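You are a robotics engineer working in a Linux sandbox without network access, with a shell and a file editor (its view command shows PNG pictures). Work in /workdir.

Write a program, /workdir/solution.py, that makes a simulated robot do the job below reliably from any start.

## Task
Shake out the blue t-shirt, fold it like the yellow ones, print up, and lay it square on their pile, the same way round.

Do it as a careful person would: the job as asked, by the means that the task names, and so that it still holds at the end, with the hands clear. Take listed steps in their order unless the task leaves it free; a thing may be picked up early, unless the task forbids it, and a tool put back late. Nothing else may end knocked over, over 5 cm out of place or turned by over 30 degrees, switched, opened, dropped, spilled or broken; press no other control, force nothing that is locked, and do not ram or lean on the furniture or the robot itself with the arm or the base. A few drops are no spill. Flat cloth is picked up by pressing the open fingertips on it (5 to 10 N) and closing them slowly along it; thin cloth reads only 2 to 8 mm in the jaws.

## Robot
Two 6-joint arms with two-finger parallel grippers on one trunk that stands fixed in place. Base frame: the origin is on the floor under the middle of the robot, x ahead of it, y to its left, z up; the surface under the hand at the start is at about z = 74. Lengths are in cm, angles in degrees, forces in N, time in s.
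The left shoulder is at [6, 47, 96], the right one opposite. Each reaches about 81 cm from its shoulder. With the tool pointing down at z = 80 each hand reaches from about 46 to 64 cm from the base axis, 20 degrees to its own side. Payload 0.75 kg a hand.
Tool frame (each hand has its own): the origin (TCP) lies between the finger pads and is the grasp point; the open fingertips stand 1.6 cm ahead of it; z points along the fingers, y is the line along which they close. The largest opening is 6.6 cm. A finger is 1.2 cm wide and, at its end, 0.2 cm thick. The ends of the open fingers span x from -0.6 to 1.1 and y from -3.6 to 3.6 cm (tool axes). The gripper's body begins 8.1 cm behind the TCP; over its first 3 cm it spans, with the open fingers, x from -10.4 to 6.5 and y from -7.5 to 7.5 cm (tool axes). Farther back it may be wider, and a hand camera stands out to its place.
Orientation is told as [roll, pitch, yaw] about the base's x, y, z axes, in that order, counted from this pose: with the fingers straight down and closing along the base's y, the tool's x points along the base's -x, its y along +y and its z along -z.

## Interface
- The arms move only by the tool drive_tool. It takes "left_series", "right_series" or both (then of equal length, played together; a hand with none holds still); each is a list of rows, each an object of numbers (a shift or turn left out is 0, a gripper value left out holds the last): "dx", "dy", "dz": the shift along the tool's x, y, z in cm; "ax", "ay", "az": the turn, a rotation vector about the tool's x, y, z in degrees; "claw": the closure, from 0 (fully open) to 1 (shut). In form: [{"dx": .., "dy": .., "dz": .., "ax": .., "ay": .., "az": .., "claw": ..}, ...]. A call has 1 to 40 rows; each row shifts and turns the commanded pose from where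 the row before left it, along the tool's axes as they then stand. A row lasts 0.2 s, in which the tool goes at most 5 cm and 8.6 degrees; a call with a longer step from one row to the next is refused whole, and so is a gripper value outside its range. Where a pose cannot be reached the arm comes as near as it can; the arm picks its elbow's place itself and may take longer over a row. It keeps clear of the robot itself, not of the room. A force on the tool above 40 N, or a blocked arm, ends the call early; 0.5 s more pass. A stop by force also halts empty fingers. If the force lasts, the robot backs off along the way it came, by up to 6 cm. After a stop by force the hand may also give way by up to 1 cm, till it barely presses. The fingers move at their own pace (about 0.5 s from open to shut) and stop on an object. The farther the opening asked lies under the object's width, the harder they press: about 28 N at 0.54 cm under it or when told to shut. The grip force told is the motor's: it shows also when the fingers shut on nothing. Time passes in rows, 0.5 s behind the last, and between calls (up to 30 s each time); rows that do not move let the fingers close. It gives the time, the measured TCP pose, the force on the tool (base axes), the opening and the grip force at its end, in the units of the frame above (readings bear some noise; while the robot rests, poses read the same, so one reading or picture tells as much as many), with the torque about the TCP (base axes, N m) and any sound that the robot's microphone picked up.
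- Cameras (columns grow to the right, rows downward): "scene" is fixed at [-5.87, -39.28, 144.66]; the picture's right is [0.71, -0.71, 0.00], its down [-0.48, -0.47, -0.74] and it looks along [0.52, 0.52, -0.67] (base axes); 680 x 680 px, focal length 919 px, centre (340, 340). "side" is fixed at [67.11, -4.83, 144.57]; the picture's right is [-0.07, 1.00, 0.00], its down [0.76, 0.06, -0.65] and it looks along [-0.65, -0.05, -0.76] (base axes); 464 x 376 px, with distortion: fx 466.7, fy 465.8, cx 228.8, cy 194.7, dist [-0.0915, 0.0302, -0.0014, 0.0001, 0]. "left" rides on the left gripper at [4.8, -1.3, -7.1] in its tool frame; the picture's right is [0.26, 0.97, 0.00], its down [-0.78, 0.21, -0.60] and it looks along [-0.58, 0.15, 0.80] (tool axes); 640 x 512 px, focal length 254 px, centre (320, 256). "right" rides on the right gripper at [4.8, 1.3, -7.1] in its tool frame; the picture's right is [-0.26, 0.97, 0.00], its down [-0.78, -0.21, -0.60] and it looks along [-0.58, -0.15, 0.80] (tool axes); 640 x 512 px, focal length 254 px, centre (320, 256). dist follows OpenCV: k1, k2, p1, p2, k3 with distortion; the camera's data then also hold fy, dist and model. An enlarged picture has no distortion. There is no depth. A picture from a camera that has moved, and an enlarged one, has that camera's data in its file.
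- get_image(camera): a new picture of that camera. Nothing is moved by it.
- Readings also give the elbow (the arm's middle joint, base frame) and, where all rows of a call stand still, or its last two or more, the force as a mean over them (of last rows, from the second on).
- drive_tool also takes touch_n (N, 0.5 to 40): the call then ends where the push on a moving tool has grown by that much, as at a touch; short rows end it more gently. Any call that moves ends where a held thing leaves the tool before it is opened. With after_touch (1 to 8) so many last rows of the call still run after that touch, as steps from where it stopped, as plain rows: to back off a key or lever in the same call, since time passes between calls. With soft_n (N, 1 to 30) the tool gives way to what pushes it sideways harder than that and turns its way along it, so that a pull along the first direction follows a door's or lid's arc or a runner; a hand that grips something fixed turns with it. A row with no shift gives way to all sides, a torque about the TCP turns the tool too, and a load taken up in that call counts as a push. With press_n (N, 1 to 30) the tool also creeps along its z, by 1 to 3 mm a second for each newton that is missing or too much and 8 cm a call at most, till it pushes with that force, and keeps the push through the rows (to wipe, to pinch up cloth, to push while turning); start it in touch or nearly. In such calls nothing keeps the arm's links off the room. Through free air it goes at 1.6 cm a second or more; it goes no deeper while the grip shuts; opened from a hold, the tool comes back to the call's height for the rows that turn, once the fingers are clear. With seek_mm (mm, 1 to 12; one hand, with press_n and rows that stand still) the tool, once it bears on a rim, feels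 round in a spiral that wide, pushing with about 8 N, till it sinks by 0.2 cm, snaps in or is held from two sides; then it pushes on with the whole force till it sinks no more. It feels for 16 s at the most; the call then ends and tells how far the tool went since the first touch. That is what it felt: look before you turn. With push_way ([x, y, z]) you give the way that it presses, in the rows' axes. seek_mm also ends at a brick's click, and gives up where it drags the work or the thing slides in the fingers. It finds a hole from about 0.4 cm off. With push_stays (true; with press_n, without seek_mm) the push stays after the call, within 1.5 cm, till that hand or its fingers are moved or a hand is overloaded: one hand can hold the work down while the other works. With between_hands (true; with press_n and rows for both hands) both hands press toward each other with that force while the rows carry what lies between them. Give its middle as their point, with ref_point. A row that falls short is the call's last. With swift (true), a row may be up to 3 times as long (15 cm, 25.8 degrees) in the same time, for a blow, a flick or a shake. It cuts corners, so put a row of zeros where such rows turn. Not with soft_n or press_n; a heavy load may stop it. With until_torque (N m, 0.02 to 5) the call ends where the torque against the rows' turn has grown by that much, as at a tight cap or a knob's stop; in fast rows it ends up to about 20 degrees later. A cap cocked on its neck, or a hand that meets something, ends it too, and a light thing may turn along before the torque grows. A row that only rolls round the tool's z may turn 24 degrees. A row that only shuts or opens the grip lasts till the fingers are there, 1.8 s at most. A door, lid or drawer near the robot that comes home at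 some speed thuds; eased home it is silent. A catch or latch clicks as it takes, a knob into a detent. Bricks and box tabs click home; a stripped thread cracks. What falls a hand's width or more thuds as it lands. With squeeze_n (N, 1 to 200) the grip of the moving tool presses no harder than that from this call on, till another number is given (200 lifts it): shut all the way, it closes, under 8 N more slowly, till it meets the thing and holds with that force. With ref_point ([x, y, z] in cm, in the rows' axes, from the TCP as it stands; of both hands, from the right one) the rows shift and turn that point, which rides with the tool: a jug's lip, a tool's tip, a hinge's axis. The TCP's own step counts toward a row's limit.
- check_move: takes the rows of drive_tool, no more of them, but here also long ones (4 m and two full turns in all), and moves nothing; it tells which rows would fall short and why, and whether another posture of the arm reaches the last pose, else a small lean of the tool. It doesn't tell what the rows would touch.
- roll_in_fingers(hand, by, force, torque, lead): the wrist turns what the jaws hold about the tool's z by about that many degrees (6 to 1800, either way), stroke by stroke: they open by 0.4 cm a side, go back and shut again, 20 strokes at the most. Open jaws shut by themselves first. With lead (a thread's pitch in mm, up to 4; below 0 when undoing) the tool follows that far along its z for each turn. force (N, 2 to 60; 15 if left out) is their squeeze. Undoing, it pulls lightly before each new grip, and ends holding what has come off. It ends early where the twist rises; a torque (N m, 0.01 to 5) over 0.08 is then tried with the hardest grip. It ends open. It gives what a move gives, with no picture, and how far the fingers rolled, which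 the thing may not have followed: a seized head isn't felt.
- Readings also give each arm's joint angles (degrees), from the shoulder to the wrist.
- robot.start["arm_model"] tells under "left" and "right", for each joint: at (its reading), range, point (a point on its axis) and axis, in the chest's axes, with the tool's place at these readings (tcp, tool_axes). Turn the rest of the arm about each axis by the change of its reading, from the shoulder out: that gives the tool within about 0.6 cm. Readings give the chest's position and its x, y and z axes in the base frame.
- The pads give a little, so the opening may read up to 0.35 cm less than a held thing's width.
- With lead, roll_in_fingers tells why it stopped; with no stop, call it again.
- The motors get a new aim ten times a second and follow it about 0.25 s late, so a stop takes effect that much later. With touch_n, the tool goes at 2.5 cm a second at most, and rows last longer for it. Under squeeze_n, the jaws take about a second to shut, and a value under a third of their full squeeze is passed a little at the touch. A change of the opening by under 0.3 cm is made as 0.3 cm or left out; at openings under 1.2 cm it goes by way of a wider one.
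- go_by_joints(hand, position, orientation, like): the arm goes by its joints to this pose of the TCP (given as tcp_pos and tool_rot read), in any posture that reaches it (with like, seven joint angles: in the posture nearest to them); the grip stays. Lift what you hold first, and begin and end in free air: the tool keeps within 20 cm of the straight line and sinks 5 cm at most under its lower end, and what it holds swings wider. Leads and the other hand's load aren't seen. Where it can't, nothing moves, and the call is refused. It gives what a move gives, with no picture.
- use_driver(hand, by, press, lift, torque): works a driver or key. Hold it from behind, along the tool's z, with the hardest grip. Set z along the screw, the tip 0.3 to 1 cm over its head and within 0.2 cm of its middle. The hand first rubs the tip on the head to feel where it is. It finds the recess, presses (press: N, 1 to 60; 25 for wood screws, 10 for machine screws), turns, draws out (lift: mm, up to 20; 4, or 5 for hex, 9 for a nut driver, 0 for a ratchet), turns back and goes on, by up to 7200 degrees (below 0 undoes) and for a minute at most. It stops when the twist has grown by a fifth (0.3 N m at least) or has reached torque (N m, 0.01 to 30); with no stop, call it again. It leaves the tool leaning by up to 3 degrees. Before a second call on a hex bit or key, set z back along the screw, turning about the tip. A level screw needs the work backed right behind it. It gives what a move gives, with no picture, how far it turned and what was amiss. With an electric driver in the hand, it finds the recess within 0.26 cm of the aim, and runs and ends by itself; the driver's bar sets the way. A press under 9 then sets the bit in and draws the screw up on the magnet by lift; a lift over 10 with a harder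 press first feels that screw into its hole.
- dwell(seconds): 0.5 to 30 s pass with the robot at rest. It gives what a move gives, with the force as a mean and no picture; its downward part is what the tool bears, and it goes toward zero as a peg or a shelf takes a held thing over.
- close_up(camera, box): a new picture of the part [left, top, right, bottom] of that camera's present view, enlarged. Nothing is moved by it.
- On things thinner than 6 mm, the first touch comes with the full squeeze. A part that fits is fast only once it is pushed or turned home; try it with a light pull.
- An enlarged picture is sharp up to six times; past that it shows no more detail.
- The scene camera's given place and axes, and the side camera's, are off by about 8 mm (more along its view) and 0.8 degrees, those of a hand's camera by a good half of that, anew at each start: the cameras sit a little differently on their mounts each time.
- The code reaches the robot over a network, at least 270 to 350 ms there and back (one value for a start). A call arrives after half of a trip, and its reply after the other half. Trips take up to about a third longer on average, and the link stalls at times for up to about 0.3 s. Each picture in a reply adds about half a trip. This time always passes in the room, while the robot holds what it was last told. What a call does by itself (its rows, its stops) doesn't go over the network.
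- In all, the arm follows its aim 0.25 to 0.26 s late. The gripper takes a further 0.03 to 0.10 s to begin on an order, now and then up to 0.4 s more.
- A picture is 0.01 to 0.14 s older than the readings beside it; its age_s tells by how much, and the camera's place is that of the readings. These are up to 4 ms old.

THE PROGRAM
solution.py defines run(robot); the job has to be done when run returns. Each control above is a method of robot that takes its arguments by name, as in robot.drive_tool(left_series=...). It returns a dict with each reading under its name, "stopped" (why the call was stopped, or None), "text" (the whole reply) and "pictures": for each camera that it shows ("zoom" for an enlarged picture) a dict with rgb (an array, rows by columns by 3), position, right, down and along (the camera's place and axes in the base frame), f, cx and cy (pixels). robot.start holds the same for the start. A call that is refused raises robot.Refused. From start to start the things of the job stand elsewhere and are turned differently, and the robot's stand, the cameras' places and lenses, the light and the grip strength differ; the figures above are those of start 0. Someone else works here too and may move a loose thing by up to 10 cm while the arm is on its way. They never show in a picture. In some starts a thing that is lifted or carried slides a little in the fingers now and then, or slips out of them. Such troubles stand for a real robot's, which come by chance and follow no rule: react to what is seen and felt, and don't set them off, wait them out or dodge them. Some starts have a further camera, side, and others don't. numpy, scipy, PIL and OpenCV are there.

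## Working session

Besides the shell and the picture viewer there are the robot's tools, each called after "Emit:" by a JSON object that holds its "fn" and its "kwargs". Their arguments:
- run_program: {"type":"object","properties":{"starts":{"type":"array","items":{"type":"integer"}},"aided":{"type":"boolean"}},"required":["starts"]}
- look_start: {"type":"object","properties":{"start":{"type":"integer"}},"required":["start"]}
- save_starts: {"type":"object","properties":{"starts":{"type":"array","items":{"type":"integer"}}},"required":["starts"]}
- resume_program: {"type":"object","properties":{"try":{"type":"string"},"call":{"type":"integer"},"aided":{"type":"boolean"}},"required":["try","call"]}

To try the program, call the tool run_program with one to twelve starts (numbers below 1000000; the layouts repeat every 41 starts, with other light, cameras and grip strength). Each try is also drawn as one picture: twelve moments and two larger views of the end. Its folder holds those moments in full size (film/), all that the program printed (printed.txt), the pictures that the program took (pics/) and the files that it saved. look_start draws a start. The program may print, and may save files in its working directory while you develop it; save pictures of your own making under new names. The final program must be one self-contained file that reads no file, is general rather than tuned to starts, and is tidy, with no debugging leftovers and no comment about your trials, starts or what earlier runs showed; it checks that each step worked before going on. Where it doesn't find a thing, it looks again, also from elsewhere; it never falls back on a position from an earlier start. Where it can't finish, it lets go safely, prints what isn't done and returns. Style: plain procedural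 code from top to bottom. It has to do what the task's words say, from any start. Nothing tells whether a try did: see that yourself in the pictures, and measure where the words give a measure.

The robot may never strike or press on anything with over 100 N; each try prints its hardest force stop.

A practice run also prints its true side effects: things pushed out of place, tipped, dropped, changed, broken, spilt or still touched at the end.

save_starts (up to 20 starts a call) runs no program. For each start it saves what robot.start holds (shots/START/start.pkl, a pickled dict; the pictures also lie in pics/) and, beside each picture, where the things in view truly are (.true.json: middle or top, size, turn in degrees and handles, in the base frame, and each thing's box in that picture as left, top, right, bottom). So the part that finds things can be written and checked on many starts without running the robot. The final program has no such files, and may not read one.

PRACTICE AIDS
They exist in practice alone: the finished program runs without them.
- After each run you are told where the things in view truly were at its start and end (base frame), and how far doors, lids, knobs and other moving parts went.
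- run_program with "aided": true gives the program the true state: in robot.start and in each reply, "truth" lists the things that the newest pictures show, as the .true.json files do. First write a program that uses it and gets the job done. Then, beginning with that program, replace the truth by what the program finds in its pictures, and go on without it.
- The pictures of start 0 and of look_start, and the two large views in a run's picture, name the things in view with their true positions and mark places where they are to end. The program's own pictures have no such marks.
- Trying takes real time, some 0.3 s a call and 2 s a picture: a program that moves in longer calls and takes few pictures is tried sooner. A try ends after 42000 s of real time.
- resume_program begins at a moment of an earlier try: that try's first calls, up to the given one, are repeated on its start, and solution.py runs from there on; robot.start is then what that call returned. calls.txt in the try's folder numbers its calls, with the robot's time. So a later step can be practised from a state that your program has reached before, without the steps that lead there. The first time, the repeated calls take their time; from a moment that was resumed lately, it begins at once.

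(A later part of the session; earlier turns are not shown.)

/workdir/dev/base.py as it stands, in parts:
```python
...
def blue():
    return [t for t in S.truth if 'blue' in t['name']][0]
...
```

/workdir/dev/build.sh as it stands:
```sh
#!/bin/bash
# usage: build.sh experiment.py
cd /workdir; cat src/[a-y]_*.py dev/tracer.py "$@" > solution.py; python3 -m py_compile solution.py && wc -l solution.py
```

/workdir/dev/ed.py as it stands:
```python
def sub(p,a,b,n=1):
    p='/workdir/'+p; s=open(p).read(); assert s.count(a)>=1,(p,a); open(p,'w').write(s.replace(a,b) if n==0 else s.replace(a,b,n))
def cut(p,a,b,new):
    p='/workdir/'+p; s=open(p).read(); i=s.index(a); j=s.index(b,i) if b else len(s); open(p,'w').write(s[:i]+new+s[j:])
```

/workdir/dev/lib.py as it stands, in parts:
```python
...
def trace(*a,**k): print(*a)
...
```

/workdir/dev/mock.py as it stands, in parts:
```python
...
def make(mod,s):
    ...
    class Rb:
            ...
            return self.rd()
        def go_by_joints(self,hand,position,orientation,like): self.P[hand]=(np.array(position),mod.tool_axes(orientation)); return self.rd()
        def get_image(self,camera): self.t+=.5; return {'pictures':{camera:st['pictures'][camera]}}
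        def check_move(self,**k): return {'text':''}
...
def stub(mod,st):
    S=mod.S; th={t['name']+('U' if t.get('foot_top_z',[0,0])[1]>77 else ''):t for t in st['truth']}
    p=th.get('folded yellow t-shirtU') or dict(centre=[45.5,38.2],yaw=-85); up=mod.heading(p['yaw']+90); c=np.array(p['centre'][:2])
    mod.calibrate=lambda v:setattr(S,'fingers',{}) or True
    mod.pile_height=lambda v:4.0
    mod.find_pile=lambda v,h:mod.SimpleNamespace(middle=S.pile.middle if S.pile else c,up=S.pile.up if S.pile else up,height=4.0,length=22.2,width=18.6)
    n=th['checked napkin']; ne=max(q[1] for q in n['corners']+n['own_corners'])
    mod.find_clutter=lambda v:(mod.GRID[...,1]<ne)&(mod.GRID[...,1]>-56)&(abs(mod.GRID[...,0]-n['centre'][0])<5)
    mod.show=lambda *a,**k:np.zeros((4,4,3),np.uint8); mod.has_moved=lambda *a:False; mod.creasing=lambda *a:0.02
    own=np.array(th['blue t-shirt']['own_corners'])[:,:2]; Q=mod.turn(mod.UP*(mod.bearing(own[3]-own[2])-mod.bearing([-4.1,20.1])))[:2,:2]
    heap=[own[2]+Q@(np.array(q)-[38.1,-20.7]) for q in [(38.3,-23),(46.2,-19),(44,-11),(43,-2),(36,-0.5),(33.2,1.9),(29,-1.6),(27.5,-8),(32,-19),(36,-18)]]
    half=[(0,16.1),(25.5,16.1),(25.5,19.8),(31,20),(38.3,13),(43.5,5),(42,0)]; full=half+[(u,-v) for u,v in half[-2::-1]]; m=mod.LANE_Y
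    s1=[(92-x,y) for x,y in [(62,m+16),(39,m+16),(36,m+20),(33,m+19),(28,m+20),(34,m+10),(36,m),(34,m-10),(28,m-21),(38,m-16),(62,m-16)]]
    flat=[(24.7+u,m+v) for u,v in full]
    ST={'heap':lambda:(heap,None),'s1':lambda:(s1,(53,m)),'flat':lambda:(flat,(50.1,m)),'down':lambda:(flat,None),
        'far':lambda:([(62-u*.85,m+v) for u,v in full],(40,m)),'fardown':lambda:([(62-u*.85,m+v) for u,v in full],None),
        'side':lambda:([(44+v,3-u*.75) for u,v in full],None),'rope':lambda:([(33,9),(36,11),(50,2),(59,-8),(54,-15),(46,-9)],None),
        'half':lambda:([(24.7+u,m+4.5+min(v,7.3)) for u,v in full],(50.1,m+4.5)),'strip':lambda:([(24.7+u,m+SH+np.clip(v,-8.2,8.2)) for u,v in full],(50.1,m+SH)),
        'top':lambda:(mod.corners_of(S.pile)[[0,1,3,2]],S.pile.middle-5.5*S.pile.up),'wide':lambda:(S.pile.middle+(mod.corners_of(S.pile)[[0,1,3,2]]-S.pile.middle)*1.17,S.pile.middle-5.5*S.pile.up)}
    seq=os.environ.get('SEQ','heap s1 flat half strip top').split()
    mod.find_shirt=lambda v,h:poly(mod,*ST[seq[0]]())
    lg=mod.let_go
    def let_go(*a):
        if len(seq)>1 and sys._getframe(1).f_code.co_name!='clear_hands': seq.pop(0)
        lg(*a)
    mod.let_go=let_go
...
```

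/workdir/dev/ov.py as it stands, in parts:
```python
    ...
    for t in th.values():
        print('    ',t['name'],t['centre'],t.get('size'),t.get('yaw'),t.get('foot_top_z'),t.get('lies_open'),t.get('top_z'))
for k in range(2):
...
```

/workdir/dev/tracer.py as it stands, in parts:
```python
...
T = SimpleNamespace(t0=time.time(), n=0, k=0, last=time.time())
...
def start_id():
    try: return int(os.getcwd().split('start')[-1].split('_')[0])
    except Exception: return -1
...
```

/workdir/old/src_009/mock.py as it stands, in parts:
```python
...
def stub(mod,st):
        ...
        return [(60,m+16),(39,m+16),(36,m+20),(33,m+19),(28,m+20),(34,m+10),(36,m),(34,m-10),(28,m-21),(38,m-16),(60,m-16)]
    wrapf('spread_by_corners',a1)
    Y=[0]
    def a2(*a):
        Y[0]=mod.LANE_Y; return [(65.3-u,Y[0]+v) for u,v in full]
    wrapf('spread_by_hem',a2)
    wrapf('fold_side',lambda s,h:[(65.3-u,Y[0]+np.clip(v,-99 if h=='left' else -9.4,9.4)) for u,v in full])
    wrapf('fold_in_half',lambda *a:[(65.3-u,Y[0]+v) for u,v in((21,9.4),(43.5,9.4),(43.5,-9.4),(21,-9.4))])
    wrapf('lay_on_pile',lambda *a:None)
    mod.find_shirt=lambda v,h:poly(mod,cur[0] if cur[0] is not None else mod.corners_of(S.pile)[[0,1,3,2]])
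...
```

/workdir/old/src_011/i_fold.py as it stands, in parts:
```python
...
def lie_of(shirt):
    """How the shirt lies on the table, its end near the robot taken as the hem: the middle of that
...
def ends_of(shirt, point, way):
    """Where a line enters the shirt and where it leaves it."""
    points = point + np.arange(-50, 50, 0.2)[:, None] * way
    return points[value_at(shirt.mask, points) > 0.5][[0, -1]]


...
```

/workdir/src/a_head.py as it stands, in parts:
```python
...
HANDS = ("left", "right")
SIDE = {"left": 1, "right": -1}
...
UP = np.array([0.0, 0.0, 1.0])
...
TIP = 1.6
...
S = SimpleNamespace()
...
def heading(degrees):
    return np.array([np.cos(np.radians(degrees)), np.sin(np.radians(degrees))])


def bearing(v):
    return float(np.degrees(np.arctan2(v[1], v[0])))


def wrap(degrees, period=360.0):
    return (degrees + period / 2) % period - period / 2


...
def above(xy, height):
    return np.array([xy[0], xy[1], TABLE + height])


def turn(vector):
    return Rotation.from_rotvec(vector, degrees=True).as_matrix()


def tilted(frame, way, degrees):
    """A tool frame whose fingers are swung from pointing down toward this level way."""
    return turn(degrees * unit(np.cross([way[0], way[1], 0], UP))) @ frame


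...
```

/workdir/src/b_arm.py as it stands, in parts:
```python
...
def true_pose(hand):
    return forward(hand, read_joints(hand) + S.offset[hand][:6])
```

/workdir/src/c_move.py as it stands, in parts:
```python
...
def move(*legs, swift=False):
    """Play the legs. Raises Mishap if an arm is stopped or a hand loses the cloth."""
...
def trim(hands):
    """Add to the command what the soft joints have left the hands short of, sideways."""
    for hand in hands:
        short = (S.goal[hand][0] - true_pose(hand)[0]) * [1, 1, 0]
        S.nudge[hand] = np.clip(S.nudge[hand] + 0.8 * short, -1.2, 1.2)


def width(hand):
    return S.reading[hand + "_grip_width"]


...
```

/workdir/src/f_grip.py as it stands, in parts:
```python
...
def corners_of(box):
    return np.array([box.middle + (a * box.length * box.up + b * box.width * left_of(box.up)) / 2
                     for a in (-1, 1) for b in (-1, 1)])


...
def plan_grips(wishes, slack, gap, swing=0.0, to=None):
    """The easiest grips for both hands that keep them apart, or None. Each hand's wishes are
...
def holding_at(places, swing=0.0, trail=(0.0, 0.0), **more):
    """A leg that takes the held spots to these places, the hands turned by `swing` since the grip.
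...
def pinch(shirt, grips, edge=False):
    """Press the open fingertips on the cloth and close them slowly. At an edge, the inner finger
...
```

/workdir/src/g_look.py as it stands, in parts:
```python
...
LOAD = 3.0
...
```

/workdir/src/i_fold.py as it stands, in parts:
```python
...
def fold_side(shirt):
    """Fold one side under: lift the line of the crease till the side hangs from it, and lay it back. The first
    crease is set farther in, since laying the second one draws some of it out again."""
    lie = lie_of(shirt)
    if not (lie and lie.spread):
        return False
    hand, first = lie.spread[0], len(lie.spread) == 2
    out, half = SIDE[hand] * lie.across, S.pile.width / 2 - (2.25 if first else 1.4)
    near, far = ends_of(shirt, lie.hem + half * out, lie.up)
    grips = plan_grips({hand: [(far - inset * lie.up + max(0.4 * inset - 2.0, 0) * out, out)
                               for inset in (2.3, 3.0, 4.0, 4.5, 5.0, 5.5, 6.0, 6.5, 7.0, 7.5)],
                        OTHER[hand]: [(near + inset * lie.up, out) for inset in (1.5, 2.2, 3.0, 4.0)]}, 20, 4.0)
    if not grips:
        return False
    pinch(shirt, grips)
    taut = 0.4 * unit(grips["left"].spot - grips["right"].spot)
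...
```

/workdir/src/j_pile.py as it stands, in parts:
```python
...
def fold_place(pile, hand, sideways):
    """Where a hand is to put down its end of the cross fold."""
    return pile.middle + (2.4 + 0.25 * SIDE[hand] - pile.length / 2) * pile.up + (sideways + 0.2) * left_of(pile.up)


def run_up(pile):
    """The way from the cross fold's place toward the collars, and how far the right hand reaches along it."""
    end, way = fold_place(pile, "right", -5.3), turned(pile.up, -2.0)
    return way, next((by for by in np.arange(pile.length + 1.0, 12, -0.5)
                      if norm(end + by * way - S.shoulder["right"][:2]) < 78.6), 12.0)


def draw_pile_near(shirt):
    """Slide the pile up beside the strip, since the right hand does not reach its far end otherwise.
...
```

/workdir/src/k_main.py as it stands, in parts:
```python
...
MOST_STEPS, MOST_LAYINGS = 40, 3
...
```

```bash
cd /workdir/dev; cat > /tmp/p.py <<'EOF'
from ed import *
sub('src/i_fold.py','(2.25 if first else 1.4)','(2.0 if first else 1.15)')
EOF
PYTHONPATH=/workdir/dev python3 /tmp/p.py
cat > e15.py <<'EOF'


import json
V=SimpleNamespace()
NAMES='s03half s12half s12early s03end s15 twist arc relift flaps fast trail yawp yawm s12relift tbase tdraglow tdrag45 base'.split()
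def log(name,phase,pile):
    b=blue() or {}
    trace('cyc',json.dumps(dict(name=name,phase=phase,own=b.get('own_corners'),corners=b.get('corners'),neck=b.get('neck'),top=b.get('top_z'),open=b.get('lies_open'),
          middle=list(pile.middle),up=list(pile.up),w=[width(h) for h in HANDS],tips=[list((lambda p,f:p+TIP*f[:,2])(*true_pose(h))) for h in HANDS])))
def zoom(tag,at,cams=('side','scene')):
    for c in cams:
        P=S.robot.start['pictures'].get(c)
        if not P: continue
        d=at-P['position']; z=d@P['along']; u,v=P['cx']+P['f']*(d@P['right'])/z,P['cy']+P['f']*(d@P['down'])/z; r=P['f']*20/z; H,W=P['rgb'].shape[:2]
        box=[int(max(u-r,0)),int(max(v-r,0)),int(min(u+r,W)),int(min(v+r,H))]
        if box[2]-box[0]<40 or box[3]-box[1]<40: continue
        try: p=S.robot.close_up(camera=c,box=box)['pictures']['zoom']; T.n+=1; trace(tag+'_'+c,image=p['rgb'])
        except Exception as e: trace('nozoom',repr(e)[:80])
def lay_on_pile(shirt):
    lie = lie_of(shirt)
    if not lie or lie.spread: return False
    draw_pile_near(shirt)
    pile=S.pile
    edges = dict(zip(HANDS, ends_of(shirt, lie.hem + (lie.length - pile.length - 0.5) * lie.up, -lie.across)))
    centre, swing = (edges["left"] + edges["right"]) / 2, wrap(bearing(pile.up) - bearing(lie.up))
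    plans = (plan_grips({hand: [(centre + SIDE[hand] * half * lie.across, lie.up)] for hand in HANDS}, 10, 6.2,
                        swing, {hand: corners_of(pile)[(hand == "left")::2] for hand in HANDS}) for half in (4.6, 4.9, 5.3, 5.8))
    grips = next(filter(None, plans), None)
    if not grips: return False
    table=SimpleNamespace(**vars(pile)|dict(middle=np.array([41.,-3.]),up=lie.up,height=0.0))
    log('strip','flat',SimpleNamespace(middle=centre,up=lie.up))
    pinch(shirt, grips)
    h, sag = pile.length - 1.0, {"left": 0.0, "right": 1.3}
    side0 = {hand: (grip.spot - centre) @ lie.across for hand, grip in grips.items()}; frames={hand:g.frame for hand,g in grips.items()}
    def lifted(height, **more):
        return holding_at({hand: above(centre + (side0[hand]+.85*SIDE[hand]) * lie.across, height + 1.5 * sag[hand]) for hand in HANDS}, **more)
    def over(P,by,height,trail=0.0,s=.85,twist=0,yaw=0,**more):
        for hand,g in grips.items(): g.frame=turn(SIDE[hand]*yaw*UP)@tilted(frames[hand],-lie.across,twist*(hand=='left'))
        way=run_up(P)[0]
        return holding_at({hand: above(fold_place(P,hand,side0[hand]+s*SIDE[hand]) + by * way, P.height + height + sag[hand]) for hand in HANDS},
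                          swing*(P is pile), trail * P.up, **more)
    trace("lay", h, run_up(pile)[1], swing)
    move(lifted(4, step=2.0), lifted(h + pile.height + 3.5, step=3.0)); log('first','up',SimpleNamespace(middle=centre,up=lie.up)); zoom('up',above(centre,15))
    at=None
    for n,name in enumerate(V.names):
        P=table if name[0]=='t' and name not in('twist','trail') else pile; start=run_up(P)[1]; o=lambda *a,**k:over(P,*a,**k)
        k={'s03half':dict(s=-.3),'s12half':dict(s=-1.2),'s12early':dict(s=-1.2),'s03end':dict(s=-.3),'s12relift':dict(s=-1.2),'s15':dict(s=1.5),'twist':dict(twist=30),
           'trail':dict(trail=45),'yawp':dict(yaw=20),'yawm':dict(yaw=-20)}.get(name,{})
        extra=12*(name in('tdraglow','tdrag45')); legs=[]
        if at: legs=[over(at,0.5*h,0.55*h,8,step=4.0),over(at,start-6,h+3.5+pile.height-at.height,step=4.0)]
        move(*legs,o(start-4+extra,h+3.5+(pile.height-P.height),step=3.0,**k),o(start+extra,h+2.5,step=2.0,rows=3,**k)); at=P; log(name,'hang',P)
        if n<2 or name in('s12half','twist'): zoom('hang_'+name,above(P.middle+10*P.up,15))
        k8={'trail':8}|k; k15={'trail':15}|k
        legs=[o(start-2,h-1,step=2.5,**k),o(.5*h,.55*h,step=2.5,**k8),o(3,4.5,15,step=2.5)]
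        if name=='s12early': legs=[legs[0],o(start-5,h-4,step=2.5,**k),o(.5*h,.55*h,8,step=2.5),legs[2]]
        if name in('s03end','s15','s12relift'): legs[2]=o(3,4.5,step=2.5,**k15)
        if name=='arc': legs=[o(start,h+.5,step=2.5)]+[o(start-(start-1)*heading(a)[1],(h-.5)*heading(a)[0]+.5,a/6,step=2.5) for a in(12,25,40,55,70)]+[o(1.5,4.5,15,step=2.5)]
        if name in('relift','s12relift'): legs+=[o(.62*h,.68*h,8,step=4.0),o(3,4.5,15,step=3.5)]*(2 if name=='relift' else 1)
        if name=='tdraglow': legs=[o(start-2+extra,h-1,step=2.5),o(.5*h+extra,.55*h,8,step=2.5),o(4+extra,5.5,15,step=2.5),o(3,4.5,15,step=2.5)]
        if name=='tdrag45': legs=[o(start-2+extra,h-1,step=2.5),o(.6*h+extra,.75*h,8,step=2.5),o(.45*h,.72*h,8,step=2.5),o(3,4.5,15,step=2.5)]
        if name=='fast': move(o(3,5.5,15,step=9),o(3,5.5,15,rows=2),swift=True)
        else: move(*legs)
        if name=='flaps': move(*[o(3,z,15,step=14) for z in(12,4.5,12,4.5,4.5)],swift=True)
        trim(HANDS)
        move(o(0,1.8,15,step=1.5),o(0,1.8,15)); log(name,'down',P); zoom('down_'+name,above(P.middle,4),('side',) if 'side' in S.robot.start['pictures'] else ('scene',))
    let_go(-pile.up); log('last','free',pile)
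    S.load = LOAD
    return True
_run=run
def run(robot):
    global MOST_STEPS, MOST_LAYINGS, MOST_IN_A_ROW, tidy_up
    k=STARTS.index(start_id()) if start_id() in STARTS else start_id()%12
    mid=[NAMES[(k*9+i+k//2*2)%len(NAMES)] for i in range(9)]; mid=mid[::-1] if k%4>1 else mid
    V.names=['base']+mid+[['s03half','s12early','s12relift'][k%3]]
    MOST_STEPS=5; MOST_LAYINGS=1; tidy_up=lambda:True
    MOST_IN_A_ROW={lay_on_pile if s.__name__=='lay_on_pile' else s:n for s,n in MOST_IN_A_ROW.items()}
    S.robot=robot; trace('variant',vars(V))
    try: _run(robot)
    except Exception as e:
        import traceback; trace('STOP',traceback.format_exc()); print('stop:',repr(e)[:80])
STARTS=[0,10,13,29, 34,11,3,9, 14,20,21,36]
EOF
cd ..; bash dev/build.sh dev/e15.py; cd dev; SH=1.2 WHERE=1 timeout 550 python3 mock.py 0 10 13 29; grep -h -E '^(variant|MISHAP|STOP|nozoom)' /tmp/mock_start{0,10,13,29}/trace.txt | sort | uniq -c | cut -c1-200; grep -c '^cyc' /tmp/mock_start{0,10,13,29}/trace.txt; python3 -c "
from collections import Counter
N='s03half s12half s12early s03end s15 twist arc relift flaps fast trail yawp yawm s12relift tbase tdraglow tdrag45 base'.split()
print(Counter(N[(k*9+i+k//2*2)%18] for k in range(12) for i in range(9)))"
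```

```text
1466 solution.py
The blue shirt lies folded on the pile.
   0 312 ('NEAR', 'pinch', 4) ('NEAR', 'lift_and_shake', 4)
The blue shirt lies folded on the pile.
   10 337 ('NEAR', 'pinch', 4) ('NEAR', 'lift_and_shake', 4) ('NEAR', 'lay_on_pile', 4) ('JUMP', 'lay_on_pile', 'right')
The blue shirt lies folded on the pile.
   13 313 ('NEAR', 'pinch', 4) ('NEAR', 'lift_and_shake', 4) ('NEAR', 'lay_on_pile', 4)
The blue shirt lies folded on the pile.
   29 316 ('NEAR', 'pinch', 4) ('NEAR', 'lift_and_shake', 4) ('JUMP', 'lay_on_pile', 'right') ('NEAR', 'lay_on_pile', 4)
     74 nozoom AttributeError("'Rb' object has no attribute 'close_up'")
      1 variant {'names': ['base', 'fast', 'trail', 'yawp', 'yawm', 's12relift', 'tbase', 'tdraglow', 'tdrag45', 'base', 's12early']}
      1 variant {'names': ['base', 's03half', 's12half', 's12early', 's03end', 's15', 'twist', 'arc', 'relift', 'flaps', 's03half']}
      1 variant {'names': ['base', 's12half', 's03half', 'base', 'tdrag45', 'tdraglow', 'tbase', 's12relift', 'yawm', 'yawp', 's03half']}
      1 variant {'names': ['base', 'trail', 'fast', 'flaps', 'relift', 'arc', 'twist', 's15', 's03end', 's12early', 's12relift']}
/tmp/mock_start0/trace.txt:25
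/tmp/mock_start10/trace.txt:25
/tmp/mock_start13/trace.txt:25
/tmp/mock_start29/trace.txt:25
Counter({'s03half': 6, 's12half': 6, 's12early': 6, 's03end': 6, 's15': 6, 'twist': 6, 'arc': 6, 'relift': 6, 'flaps': 6, 'fast': 6, 'trail': 6, 'yawp': 6, 'yawm': 6, 's12relift': 6, 'tbase': 6, 'tdraglow': 6, 'tdrag45': 6, 'base': 6})
```

Emit:
{"fn": "run_program", "kwargs": {"starts": [0,10,13,29,34,11,3,9,14,20,21,36], "aided": true}}

```text
start 0: the program ran to its end; ended at 278 s after 135 calls; force stops 0; side effects: guest pile was pushed out of place; guest tee is still touched; picture: runs/018_start0/film.png
truly, at the start (base frame, cm): blue t-shirt middle [36.7, -9.7, 77.2], its own corners (two of the hem, then the upper outer ends) [[29.1, -7.5, 74.1], [36.2, -9.2, 74.1], [38.1, -20.7, 74.1], [34.0, -0.6, 74.1]], the middle of its top edge [43.9, -14.6, 74.5], 21% lying open; checked napkin middle [40.2, -43.4, 76.5], its own corners [[38.0, -43.2, 75.2], [38.1, -31.9, 74.4], [40.0, -54.7, 77.2], [36.7, -49.5, 74.0]], 19% lying open; folded yellow t-shirt middle [45.3, 36.2, 77.1], turned -76.0 degrees; folded yellow t-shirt middle [46.6, 36.3, 75.0], turned -79.0 degrees
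truly, at the end (base frame, cm): blue t-shirt middle [39.1, 23.0, 79.8], its own corners (two of the hem, then the upper outer ends) [[48.2, 31.0, 78.4], [46.5, 19.1, 78.8], [44.7, 22.6, 79.1], [42.1, 25.4, 80.0]], the middle of its top edge [50.2, 22.7, 78.2], 25% lying open; folded yellow t-shirt middle [38.4, 22.4, 77.1], turned -90.0 degrees; folded yellow t-shirt middle [40.6, 22.3, 75.0], turned -97.0 degrees; leaflet middle [34.1, 11.2, 55.8], turned 90.0 degrees
Looking again: the right hand cannot reach [ 52.  18. 107.]
Not done: the blue shirt is not folded and on the pile

start 10: the program ran to its end; ended at 311 s after 150 calls; force stops 0; side effects: guest tee is still touched; picture: runs/018_start10/film.png
truly, at the start (base frame, cm): blue t-shirt middle [32.0, -12.2, 77.2], its own corners (two of the hem, then the upper outer ends) [[24.8, -15.5, 74.1], [31.3, -12.1, 74.1], [40.2, -19.6, 74.1], [24.1, -7.1, 74.1]], the middle of its top edge [40.7, -11.3, 74.5], 20% lying open; folded yellow t-shirt middle [40.7, 26.5, 77.1], turned -100.0 degrees; folded yellow t-shirt middle [41.6, 25.1, 75.0], turned -102.0 degrees; checked napkin middle [35.2, -48.4, 76.5], its own corners [[33.0, -48.2, 75.2], [33.1, -36.9, 74.4], [35.0, -59.7, 77.2], [31.7, -54.5, 74.0]], 19% lying open
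truly, at the end (base frame, cm): blue t-shirt middle [40.5, 21.3, 79.5], its own corners (two of the hem, then the upper outer ends) [[50.0, 26.6, 78.8], [49.5, 16.1, 78.7], [47.6, 20.7, 79.4], [46.5, 22.8, 79.9]], the middle of its top edge [51.3, 19.6, 78.8], 27% lying open; folded yellow t-shirt middle [40.6, 21.2, 77.1], turned -96.0 degrees; folded yellow t-shirt middle [41.8, 20.5, 75.0], turned -97.0 degrees
Looking again: the right hand cannot reach [ 54.  14. 107.]
Not done: the blue shirt is not folded and on the pile

start 13: the program ran to its end; ended at 352 s after 165 calls; force stops 0; side effects: guest pile was pushed out of place; guest tee is still touched; picture: runs/018_start13/film.png
truly, at the start (base frame, cm): blue t-shirt middle [37.8, -5.6, 77.2], its own corners (two of the hem, then the upper outer ends) [[30.0, -3.7, 74.1], [37.2, -5.0, 74.1], [39.6, -16.5, 74.1], [34.7, 3.4, 74.1]], the middle of its top edge [45.1, -10.2, 74.5], 20% lying open; checked napkin middle [40.2, -43.4, 76.5], its own corners [[38.0, -43.2, 75.2], [38.1, -31.9, 74.4], [40.0, -54.7, 77.2], [36.7, -49.5, 74.0]], 19% lying open; folded yellow t-shirt middle [45.6, 32.0, 77.1], turned -86.0 degrees; folded yellow t-shirt middle [46.9, 31.5, 75.0], turned -89.0 degrees
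truly, at the end (base frame, cm): blue t-shirt middle [39.5, 21.5, 79.5], its own corners (two of the hem, then the upper outer ends) [[49.0, 27.0, 78.6], [49.7, 13.1, 78.8], [44.7, 21.2, 79.1], [46.2, 21.4, 79.6]], the middle of its top edge [50.2, 20.9, 78.8], 27% lying open; folded yellow t-shirt middle [39.3, 21.3, 77.1], turned -93.0 degrees; folded yellow t-shirt middle [40.8, 21.0, 75.0], turned -95.0 degrees
Looking again: the right hand cannot reach [ 54.  16. 107.]
Not done: the blue shirt is not folded and on the pile

start 29: the program ran to its end; ended at 258 s after 126 calls; force stops 0; side effects: guest pile was pushed out of place; guest tee is still touched; picture: runs/018_start29/film.png
truly, at the start (base frame, cm): blue t-shirt middle [37.4, -8.7, 77.2], its own corners (two of the hem, then the upper outer ends) [[29.9, -11.3, 74.1], [36.7, -8.6, 74.1], [44.9, -16.8, 74.1], [30.0, -2.8, 74.1]], the middle of its top edge [46.1, -8.6, 74.5], 21% lying open; checked napkin middle [40.2, -43.4, 76.5], its own corners [[38.0, -43.2, 75.2], [38.1, -31.9, 74.4], [40.0, -54.7, 77.2], [36.7, -49.5, 74.0]], 19% lying open; folded yellow t-shirt middle [45.7, 37.4, 77.1], turned -81.0 degrees; folded yellow t-shirt middle [47.1, 37.3, 75.0], turned -84.0 degrees
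truly, at the end (base frame, cm): blue t-shirt middle [42.6, 20.6, 79.6], its own corners (two of the hem, then the upper outer ends) [[51.5, 25.8, 79.0], [49.7, 13.3, 79.2], [48.6, 16.6, 79.7], [48.7, 24.2, 79.7]], the middle of its top edge [53.1, 17.7, 78.3], 26% lying open; folded yellow t-shirt middle [42.5, 20.4, 77.1], turned -98.0 degrees; folded yellow t-shirt middle [44.1, 19.6, 75.0], turned -97.0 degrees
Looking again: the right hand cannot reach [ 56.  15. 107.]
Not done: the blue shirt is not folded and on the pile

start 34: the program ran to its end; ended at 354 s after 169 calls; force stops 0; side effects: guest pile was pushed out of place; guest tee is still touched; picture: runs/018_start34/film.png
truly, at the start (base frame, cm): blue t-shirt middle [41.7, -1.9, 77.2], its own corners (two of the hem, then the upper outer ends) [[33.9, -1.1, 74.1], [41.1, -1.5, 74.1], [45.0, -12.5, 74.1], [37.6, 6.5, 74.1]], the middle of its top edge [49.7, -5.5, 74.5], 20% lying open; folded yellow t-shirt middle [45.4, 36.3, 77.1], turned -64.0 degrees; folded yellow t-shirt middle [46.7, 35.8, 75.0], turned -67.0 degrees; checked napkin middle [40.2, -43.4, 76.5], its own corners [[38.0, -43.2, 75.2], [38.1, -31.9, 74.4], [40.0, -54.7, 77.2], [36.7, -49.5, 74.0]], 19% lying open
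truly, at the end (base frame, cm): blue t-shirt middle [39.0, 22.1, 79.5], its own corners (two of the hem, then the upper outer ends) [[48.0, 27.6, 79.0], [49.7, 15.6, 78.7], [43.8, 24.0, 79.4], [42.8, 24.7, 80.1]], the middle of its top edge [49.4, 20.8, 78.3], 28% lying open; folded yellow t-shirt middle [38.7, 21.9, 77.1], turned -91.0 degrees; folded yellow t-shirt middle [40.2, 21.8, 75.0], turned -93.0 degrees
Looking again: the right hand cannot reach [ 53.  15. 107.]
Not done: the blue shirt is not folded and on the pile

start 11: the program ran to its end; ended at 282 s after 132 calls; force stops 0; side effects: guest pile was pushed out of place; guest tee is still touched; picture: runs/018_start11/film.png
truly, at the start (base frame, cm): blue t-shirt middle [39.2, -10.8, 77.2], its own corners (two of the hem, then the upper outer ends) [[31.4, -12.3, 74.1], [38.5, -10.6, 74.1], [45.3, -20.0, 74.1], [32.8, -3.9, 74.1]], the middle of its top edge [47.8, -12.1, 74.5], 21% lying open; folded yellow t-shirt middle [45.4, 30.3, 77.1], turned -84.0 degrees; folded yellow t-shirt middle [46.7, 30.0, 75.0], turned -87.0 degrees; checked napkin middle [40.2, -43.4, 76.5], its own corners [[38.0, -43.2, 75.2], [38.1, -31.9, 74.4], [40.0, -54.7, 77.2], [36.7, -49.5, 74.0]], 19% lying open
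truly, at the end (base frame, cm): blue t-shirt middle [38.9, 21.8, 79.6], its own corners (two of the hem, then the upper outer ends) [[46.3, 28.0, 79.5], [47.9, 17.2, 79.0], [43.5, 19.7, 80.1], [41.6, 26.1, 79.9]], the middle of its top edge [49.5, 20.4, 79.2], 27% lying open; folded yellow t-shirt middle [38.7, 21.7, 77.1], turned -92.0 degrees; folded yellow t-shirt middle [39.9, 21.3, 75.0], turned -95.0 degrees
Looking again: the right hand cannot reach [ 53.  18. 107.]
Not done: the blue shirt is not folded and on the pile

start 3: the program ran to its end; ended at 318 s after 147 calls; force stops 0; side effects: guest pile was pushed out of place; guest tee is still touched; picture: runs/018_start3/film.png
truly, at the start (base frame, cm): blue t-shirt middle [38.5, -18.1, 77.2], its own corners (two of the hem, then the upper outer ends) [[30.7, -19.5, 74.1], [37.8, -17.9, 74.1], [44.6, -27.3, 74.1], [32.1, -11.2, 74.1]], the middle of its top edge [47.1, -19.4, 74.5], 20% lying open; checked napkin middle [40.2, -53.4, 76.5], its own corners [[38.0, -53.2, 75.2], [38.1, -41.9, 74.4], [40.0, -64.7, 77.2], [36.7, -59.5, 74.0]], 19% lying open; folded yellow t-shirt middle [45.2, 22.2, 77.1], turned -69.0 degrees; folded yellow t-shirt middle [46.5, 22.0, 75.0], turned -72.0 degrees
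truly, at the end (base frame, cm): blue t-shirt middle [38.9, 21.0, 79.6], its own corners (two of the hem, then the upper outer ends) [[47.7, 24.9, 79.2], [47.4, 16.6, 78.8], [45.0, 20.8, 79.7], [45.3, 23.3, 80.0]], the middle of its top edge [49.1, 19.0, 78.3], 27% lying open; folded yellow t-shirt middle [39.4, 20.9, 77.1], turned -97.0 degrees; folded yellow t-shirt middle [40.7, 20.2, 75.0], turned -97.0 degrees
Looking again: the right hand cannot reach [ 54.  13. 107.]
Not done: the blue shirt is not folded and on the pile

start 9: the program ran to its end; ended at 286 s after 142 calls; force stops 0; side effects: guest pile was pushed out of place; guest tee is still touched; picture: runs/018_start9/film.png
truly, at the start (base frame, cm): blue t-shirt middle [39.9, -6.7, 77.2], its own corners (two of the hem, then the upper outer ends) [[32.0, -5.8, 74.1], [39.3, -6.3, 74.1], [42.9, -17.3, 74.1], [35.8, 1.8, 74.1]], the middle of its top edge [47.7, -10.5, 74.5], 20% lying open; checked napkin middle [40.2, -43.4, 76.5], its own corners [[38.0, -43.2, 75.2], [38.1, -31.9, 74.4], [40.0, -54.7, 77.2], [36.7, -49.5, 74.0]], 19% lying open; folded yellow t-shirt middle [46.0, 33.5, 77.1], turned -104.0 degrees; folded yellow t-shirt middle [46.7, 32.3, 75.0], turned -107.0 degrees
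truly, at the end (base frame, cm): blue t-shirt middle [40.1, 22.6, 79.5], its own corners (two of the hem, then the upper outer ends) [[47.6, 25.0, 79.5], [47.7, 15.2, 78.7], [46.4, 19.6, 79.7], [47.4, 24.9, 80.0]], the middle of its top edge [51.2, 19.2, 78.3], 28% lying open; folded yellow t-shirt middle [40.6, 21.9, 77.1], turned -97.0 degrees; folded yellow t-shirt middle [41.7, 20.8, 75.0], turned -99.0 degrees; leaflet middle [34.1, 11.2, 55.8], turned 90.0 degrees
Looking again: the right hand cannot reach [ 54.  16. 107.]
Not done: the blue shirt is not folded and on the pile

start 14: the program ran to its end; ended at 313 s after 151 calls; force stops 0; side effects: guest pile was pushed out of place; guest tee is still touched; picture: runs/018_start14/film.png
truly, at the start (base frame, cm): blue t-shirt middle [39.0, -0.8, 77.2], its own corners (two of the hem, then the upper outer ends) [[31.6, 2.0, 74.1], [38.6, -0.2, 74.1], [39.6, -11.8, 74.1], [37.1, 8.5, 74.1]], the middle of its top edge [45.8, -6.2, 74.5], 21% lying open; folded yellow t-shirt middle [45.9, 33.5, 77.1], turned -66.0 degrees; folded yellow t-shirt middle [47.2, 33.2, 75.0], turned -69.0 degrees; checked napkin middle [40.2, -43.4, 76.5], its own corners [[38.0, -43.2, 75.2], [38.1, -31.9, 74.4], [40.0, -54.7, 77.2], [36.7, -49.5, 74.0]], 19% lying open
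truly, at the end (base frame, cm): blue t-shirt middle [39.6, 22.6, 79.8], its own corners (two of the hem, then the upper outer ends) [[47.4, 25.9, 78.8], [45.6, 17.4, 79.1], [46.2, 17.1, 79.3], [46.3, 21.7, 79.6]], the middle of its top edge [51.2, 23.0, 77.9], 27% lying open; folded yellow t-shirt middle [39.4, 22.0, 77.1], turned -90.0 degrees; folded yellow t-shirt middle [41.0, 22.0, 75.0], turned -93.0 degrees; leaflet middle [34.1, 11.2, 55.8], turned 90.0 degrees
Looking again: the right hand cannot reach [ 52.  16. 107.]
Not done: the blue shirt is not folded and on the pile

start 20: the program ran to its end; ended at 322 s after 160 calls; force stops 0; side effects: guest pile was pushed out of place; guest tee is still touched; picture: runs/018_start20/film.png
truly, at the start (base frame, cm): blue t-shirt middle [40.1, -2.7, 77.2], its own corners (two of the hem, then the upper outer ends) [[32.2, -3.5, 74.1], [39.4, -2.3, 74.1], [45.5, -12.3, 74.1], [34.2, 4.8, 74.1]], the middle of its top edge [48.5, -4.5, 74.5], 20% lying open; checked napkin middle [40.2, -43.4, 76.5], its own corners [[38.0, -43.2, 75.2], [38.1, -31.9, 74.4], [40.0, -54.7, 77.2], [36.7, -49.5, 74.0]], 19% lying open; folded yellow t-shirt middle [46.0, 35.1, 77.1], turned -70.0 degrees; folded yellow t-shirt middle [47.3, 35.0, 75.0], turned -72.0 degrees
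truly, at the end (base frame, cm): blue t-shirt middle [39.3, 21.4, 79.6], its own corners (two of the hem, then the upper outer ends) [[46.5, 23.7, 80.5], [43.8, 15.1, 79.9], [45.2, 19.8, 80.7], [45.4, 20.9, 79.6]], the middle of its top edge [50.2, 18.4, 78.3], 27% lying open; folded yellow t-shirt middle [45.1, 21.1, 77.1], turned -95.0 degrees; folded yellow t-shirt middle [46.3, 20.4, 75.0], turned -97.0 degrees
Looking again: the right hand cannot reach [ 54.  16. 107.]
Not done: the blue shirt is not folded and on the pile

start 21: the program ran to its end; ended at 314 s after 152 calls; force stops 0; side effects: guest pile was pushed out of place; guest tee is still touched; picture: runs/018_start21/film.png
truly, at the start (base frame, cm): blue t-shirt middle [32.5, 0.4, 77.2], its own corners (two of the hem, then the upper outer ends) [[24.7, 1.2, 74.1], [31.9, 0.8, 74.1], [35.8, -10.2, 74.1], [28.4, 8.9, 74.1]], the middle of its top edge [40.4, -3.2, 74.5], 20% lying open; checked napkin middle [35.2, -43.4, 76.5], its own corners [[33.0, -43.2, 75.2], [33.1, -31.9, 74.4], [35.0, -54.7, 77.2], [31.7, -49.5, 74.0]], 19% lying open; folded yellow t-shirt middle [40.8, 30.6, 77.1], turned -79.0 degrees; folded yellow t-shirt middle [42.2, 30.7, 75.0], turned -82.0 degrees
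truly, at the end (base frame, cm): blue t-shirt middle [40.1, 20.5, 79.6], its own corners (two of the hem, then the upper outer ends) [[47.2, 21.9, 78.9], [49.1, 16.8, 79.1], [46.0, 21.6, 80.0], [46.7, 18.9, 79.8]], the middle of its top edge [50.5, 18.0, 78.3], 26% lying open; folded yellow t-shirt middle [40.5, 20.7, 77.1], turned -96.0 degrees; folded yellow t-shirt middle [41.9, 20.0, 75.0], turned -96.0 degrees
Looking again: the right hand cannot reach [ 54.  13. 107.]
Not done: the blue shirt is not folded and on the pile

start 36: the program ran to its end; ended at 403 s after 190 calls; force stops 0; side effects: guest pile was pushed out of place; picture: runs/018_start36/film.png
truly, at the start (base frame, cm): blue t-shirt middle [37.4, -8.3, 77.2], its own corners (two of the hem, then the upper outer ends) [[29.8, -5.9, 74.1], [36.9, -7.8, 74.1], [38.5, -19.3, 74.1], [35.0, 0.8, 74.1]], the middle of its top edge [44.4, -13.4, 74.5], 20% lying open; folded yellow t-shirt middle [45.8, 24.7, 77.1], turned -55.0 degrees; folded yellow t-shirt middle [46.9, 24.3, 75.0], turned -58.0 degrees; checked napkin middle [40.2, -43.4, 76.5], its own corners [[38.0, -43.2, 75.2], [38.1, -31.9, 74.4], [40.0, -54.7, 77.2], [36.7, -49.5, 74.0]], 19% lying open
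truly, at the end (base frame, cm): blue t-shirt middle [39.7, 19.9, 79.7], its own corners (two of the hem, then the upper outer ends) [[49.1, 21.2, 78.6], [47.7, 16.5, 79.6], [45.9, 18.3, 80.5], [46.0, 19.8, 78.6]], the middle of its top edge [50.5, 17.5, 78.3], 27% lying open; folded yellow t-shirt middle [39.7, 19.5, 77.1], turned -97.0 degrees; folded yellow t-shirt middle [41.2, 18.7, 75.0], turned -98.0 degrees; checked napkin middle [40.2, -43.4, 76.5], its own corners [[38.0, -43.2, 75.2], [38.1, -31.9, 74.4], [40.0, -54.7, 77.2], [36.7, -49.5, 74.0]], 19% lying open
The blue shirt lies folded on the pile.
```

```bash
cd /workdir/dev; cat > t43.py <<'EOF'
import json,glob,sys,numpy as np,collections
np.set_printoptions(precision=1,suppress=True,linewidth=200)
R=collections.defaultdict(list)
for d in sorted(glob.glob(f'/workdir/runs/{sys.argv[1]}_*')):
    L=[json.loads(l[4:]) for l in open(d+'/trace.txt') if l.startswith('cyc ')]; row=[]; g={}
    for c in L:
        if not c['own']: continue
        up=np.array(c['up']); A=np.array([[up[0],up[1],0],[-up[1],up[0],0],[0,0,1]]); f=lambda p:(np.array(p)-[*c['middle'],74])@A.T
        o=f(c['own']); k=f(c['corners']); hem=o[0,1]-o[1,1]; sl=o[3,1]-o[2,1]; W=np.ptp(k[:,1]); sep=o[2:,0].mean()-o[:2,0].mean()
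        if c['phase'] in('hang','up'): g=(hem,sl,W,sep)
        if c['phase']=='down': row.append('%s %.0f/%.0f %.1f'%(c['name'],hem,sl,W)); R[c['name']+'1'*(len(row)==2)].append([*g,hem,sl,W,c['top']])
        elif c['phase'] in('flat','free'): row.append('[%.0f/%.0f %.1f]'%(hem,sl,W)); R[c['phase']].append([0,0,0,0,hem,sl,W,c['top']])
        elif c['phase']=='up': R['up'].append([*g,0,0,0,0])
    print(d[-7:],' | '.join(row))
print('name n | hanging: hem gap, sleeve gap, width, sep | down: hem gap, sleeve gap, width, top')
for k,v in R.items(): print('%-10s'%k,len(v),np.mean(v,0),np.std(v,0)[4:7])
EOF
python3 t43.py 018; grep -E '^(pile|push|reach|lay|MISHAP)' ../runs/018_start20/trace.txt | cut -c1-140; grep -c . ../runs/018_start20/calls.txt; grep ^variant ../runs/018_start20/trace.txt
```

```text
_start0 [9/11 18.6] | base 12/3 18.9
start10 [6/11 18.8] | base 9/3 19.6 | fast 9/2 20.1 | trail 9/3 21.1 | yawp 11/2 20.3
start11 [6/12 18.9] | base 11/6 21.1
start13 [5/14 18.0] | base 12/4 20.0 | trail 13/4 22.0 | fast 11/4 20.6 | flaps 12/3 20.4 | relift 13/3 21.2 | arc 13/2 21.2 | twist 11/0 19.0 | s15 14/0 21.6
start14 [3/16 18.3] | base 7/3 19.0 | flaps 8/4 19.5 | fast 8/4 19.6 | trail 8/5 20.0 | yawp 8/5 20.0
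start20 [2/16 17.3] | base 9/0 19.4 | base 9/-0 19.5 | s03half 9/1 19.6
start21 [3/6 18.1] | base 7/0 20.6 | s03half 6/-2 20.7 | base 6/-2 20.2 | tdrag45 8/-3 22.2 | tdraglow 7/-2 22.6 | tbase 6/-1 23.1 | s12relift 5/-3 21.8
start29 [7/16 18.3] | base 13/8 18.4
_start3 [6/15 18.0] | base 10/3 19.5 | tbase 12/3 20.7 | s12relift 8/3 20.8
start34 [7/12 18.4] | base 11/4 18.7 | s15 11/4 20.5 | twist 7/1 18.9 | arc 11/3 20.0 | relift 9/3 20.8 | flaps 9/2 20.9 | fast 9/1 20.1 | trail 11/1 22.3 | yawp 12/1 21.6
start36 [1/14 15.0] | base 8/2 18.9 | fast 7/3 19.1 | flaps 8/4 19.4 | relift 9/4 20.1 | arc 9/2 20.4 | twist 6/2 20.2 | s15 8/2 20.5 | s03end 8/0 20.3 | s12early 8/-0 20.1 | s12half 5/1 18.5 | s12relift 5/1 19.4 | [5/2 19.4]
_start9 [5/10 17.8] | base 10/6 20.0 | twist 11/5 20.0 | s15 10/5 20.9
name n | hanging: hem gap, sleeve gap, width, sep | down: hem gap, sleeve gap, width, top
flat       12 [ 0.   0.   0.   0.   5.  12.9 18.  76.7] [2.2 3.  1. ]
up         12 [ 9.1  3.9 18.2  0.1  0.   0.   0.   0. ] [0. 0. 0.]
base1      12 [ 6.6  3.  17.3 -0.2 10.   3.5 19.5 82.2] [1.8 2.1 0.8]
fast       5 [ 7.7  2.7 18.1 -1.1  8.9  2.9 19.9 82.4] [1.5 1.1 0.5]
trail      4 [ 8.6  3.2 20.4 -0.8 10.3  3.3 21.4 82.4] [1.8 1.2 0.9]
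yawp       3 [ 7.8  2.6 19.4 -0.8 10.3  2.4 20.7 82.2] [1.5 1.6 0.7]
flaps      4 [ 7.7  2.8 18.4 -0.9  9.3  3.1 20.1 82.4] [1.9 0.8 0.6]
relift     3 [ 7.6  2.6 18.2 -1.1 10.3  3.3 20.7 82.4] [1.9 0.4 0.5]
arc        3 [ 8.4  1.9 18.6 -0.7 11.   2.3 20.5 82.5] [1.8 0.3 0.5]
twist      4 [ 4.9  1.1 16.8  0.2  8.7  1.9 19.5 82.4] [2.1 1.7 0.6]
s15        4 [ 9.1  2.4 18.9  0.2 10.7  3.  20.9 82.3] [2.1 2.  0.4]
base       2 [ 6.2 -0.6 18.5  0.3  7.6 -1.1 19.9 82.2] [1.2 1.1 0.3]
s03half    2 [ 4.5  0.4 17.7  0.1  7.3 -0.4 20.1 82.2] [1.5 1.5 0.5]
tdrag45    1 [ 3.2 -1.1 19.2  0.3  7.7 -2.5 22.2 78.8] [0. 0. 0.]
tdraglow   1 [ 3.  -0.7 19.7  1.   7.  -2.4 22.6 78.9] [0. 0. 0.]
tbase      2 [ 8.2  0.5 20.3  0.1  9.4  1.2 21.9 79.1] [3.1 2.3 1.2]
s12relift  3 [ 3.8  1.  14.8 -0.6  6.   0.4 20.7 82.1] [1.6 2.2 1. ]
s03end     1 [ 6.3  1.4 17.8  0.7  7.9  0.3 20.3 82.1] [0. 0. 0.]
s12early   1 [ 4.6  0.8 17.1  1.4  7.6 -0.4 20.1 82.6] [0. 0. 0.]
s12half    1 [ 5.1 -0.1 17.1  0.1  5.   1.1 18.5 83. ] [0. 0. 0.]
free       1 [ 0.   0.   0.   0.   4.8  1.5 19.4 82.5] [0. 0. 0.]
pile [45.81 35.45] 21.01 4.00 22.22 18.80 -31.00
pile [45.65 35.02] 21.08 21.58 19.68
push [40.11 21.4 ] -4.00 to [41.96 21.68] -4.00 [ 0.12 -0.32 -0.94]
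push [40.11 21.4 ] -4.00 to [40.11 21.4 ] -4.00 [-0.14  0.01 -0.99]
reach (array([ 0.99, -0.1 ]), np.float64(23.221282044582193)) 11.25 9.20
lay 21.22 23.22 -2.87
MISHAP the right hand cannot reach [ 54.  16. 107.]
160
variant {'names': ['base', 'base', 's03half', 's12half', 's12early', 's03end', 's15', 'twist', 'arc', 'relift', 's03half']}
```

```bash
cd /workdir; ls; wc -l src/*; cat dev/build.sh
```

```text
__pycache__
dev
old
pics
runs
shots
solution.py
src
start0
v
   84 src/a_head.py
   81 src/b_arm.py
  136 src/c_move.py
   92 src/d_cal.py
  262 src/e_see.py
  139 src/f_grip.py
  170 src/g_look.py
  153 src/h_shake.py
   35 src/i_fold.py
  103 src/j_pile.py
   79 src/k_main.py
 1334 total
#!/bin/bash
# usage: build.sh experiment.py
cd /workdir; cat src/[a-y]_*.py dev/tracer.py "$@" > solution.py; python3 -m py_compile solution.py && wc -l solution.py
```

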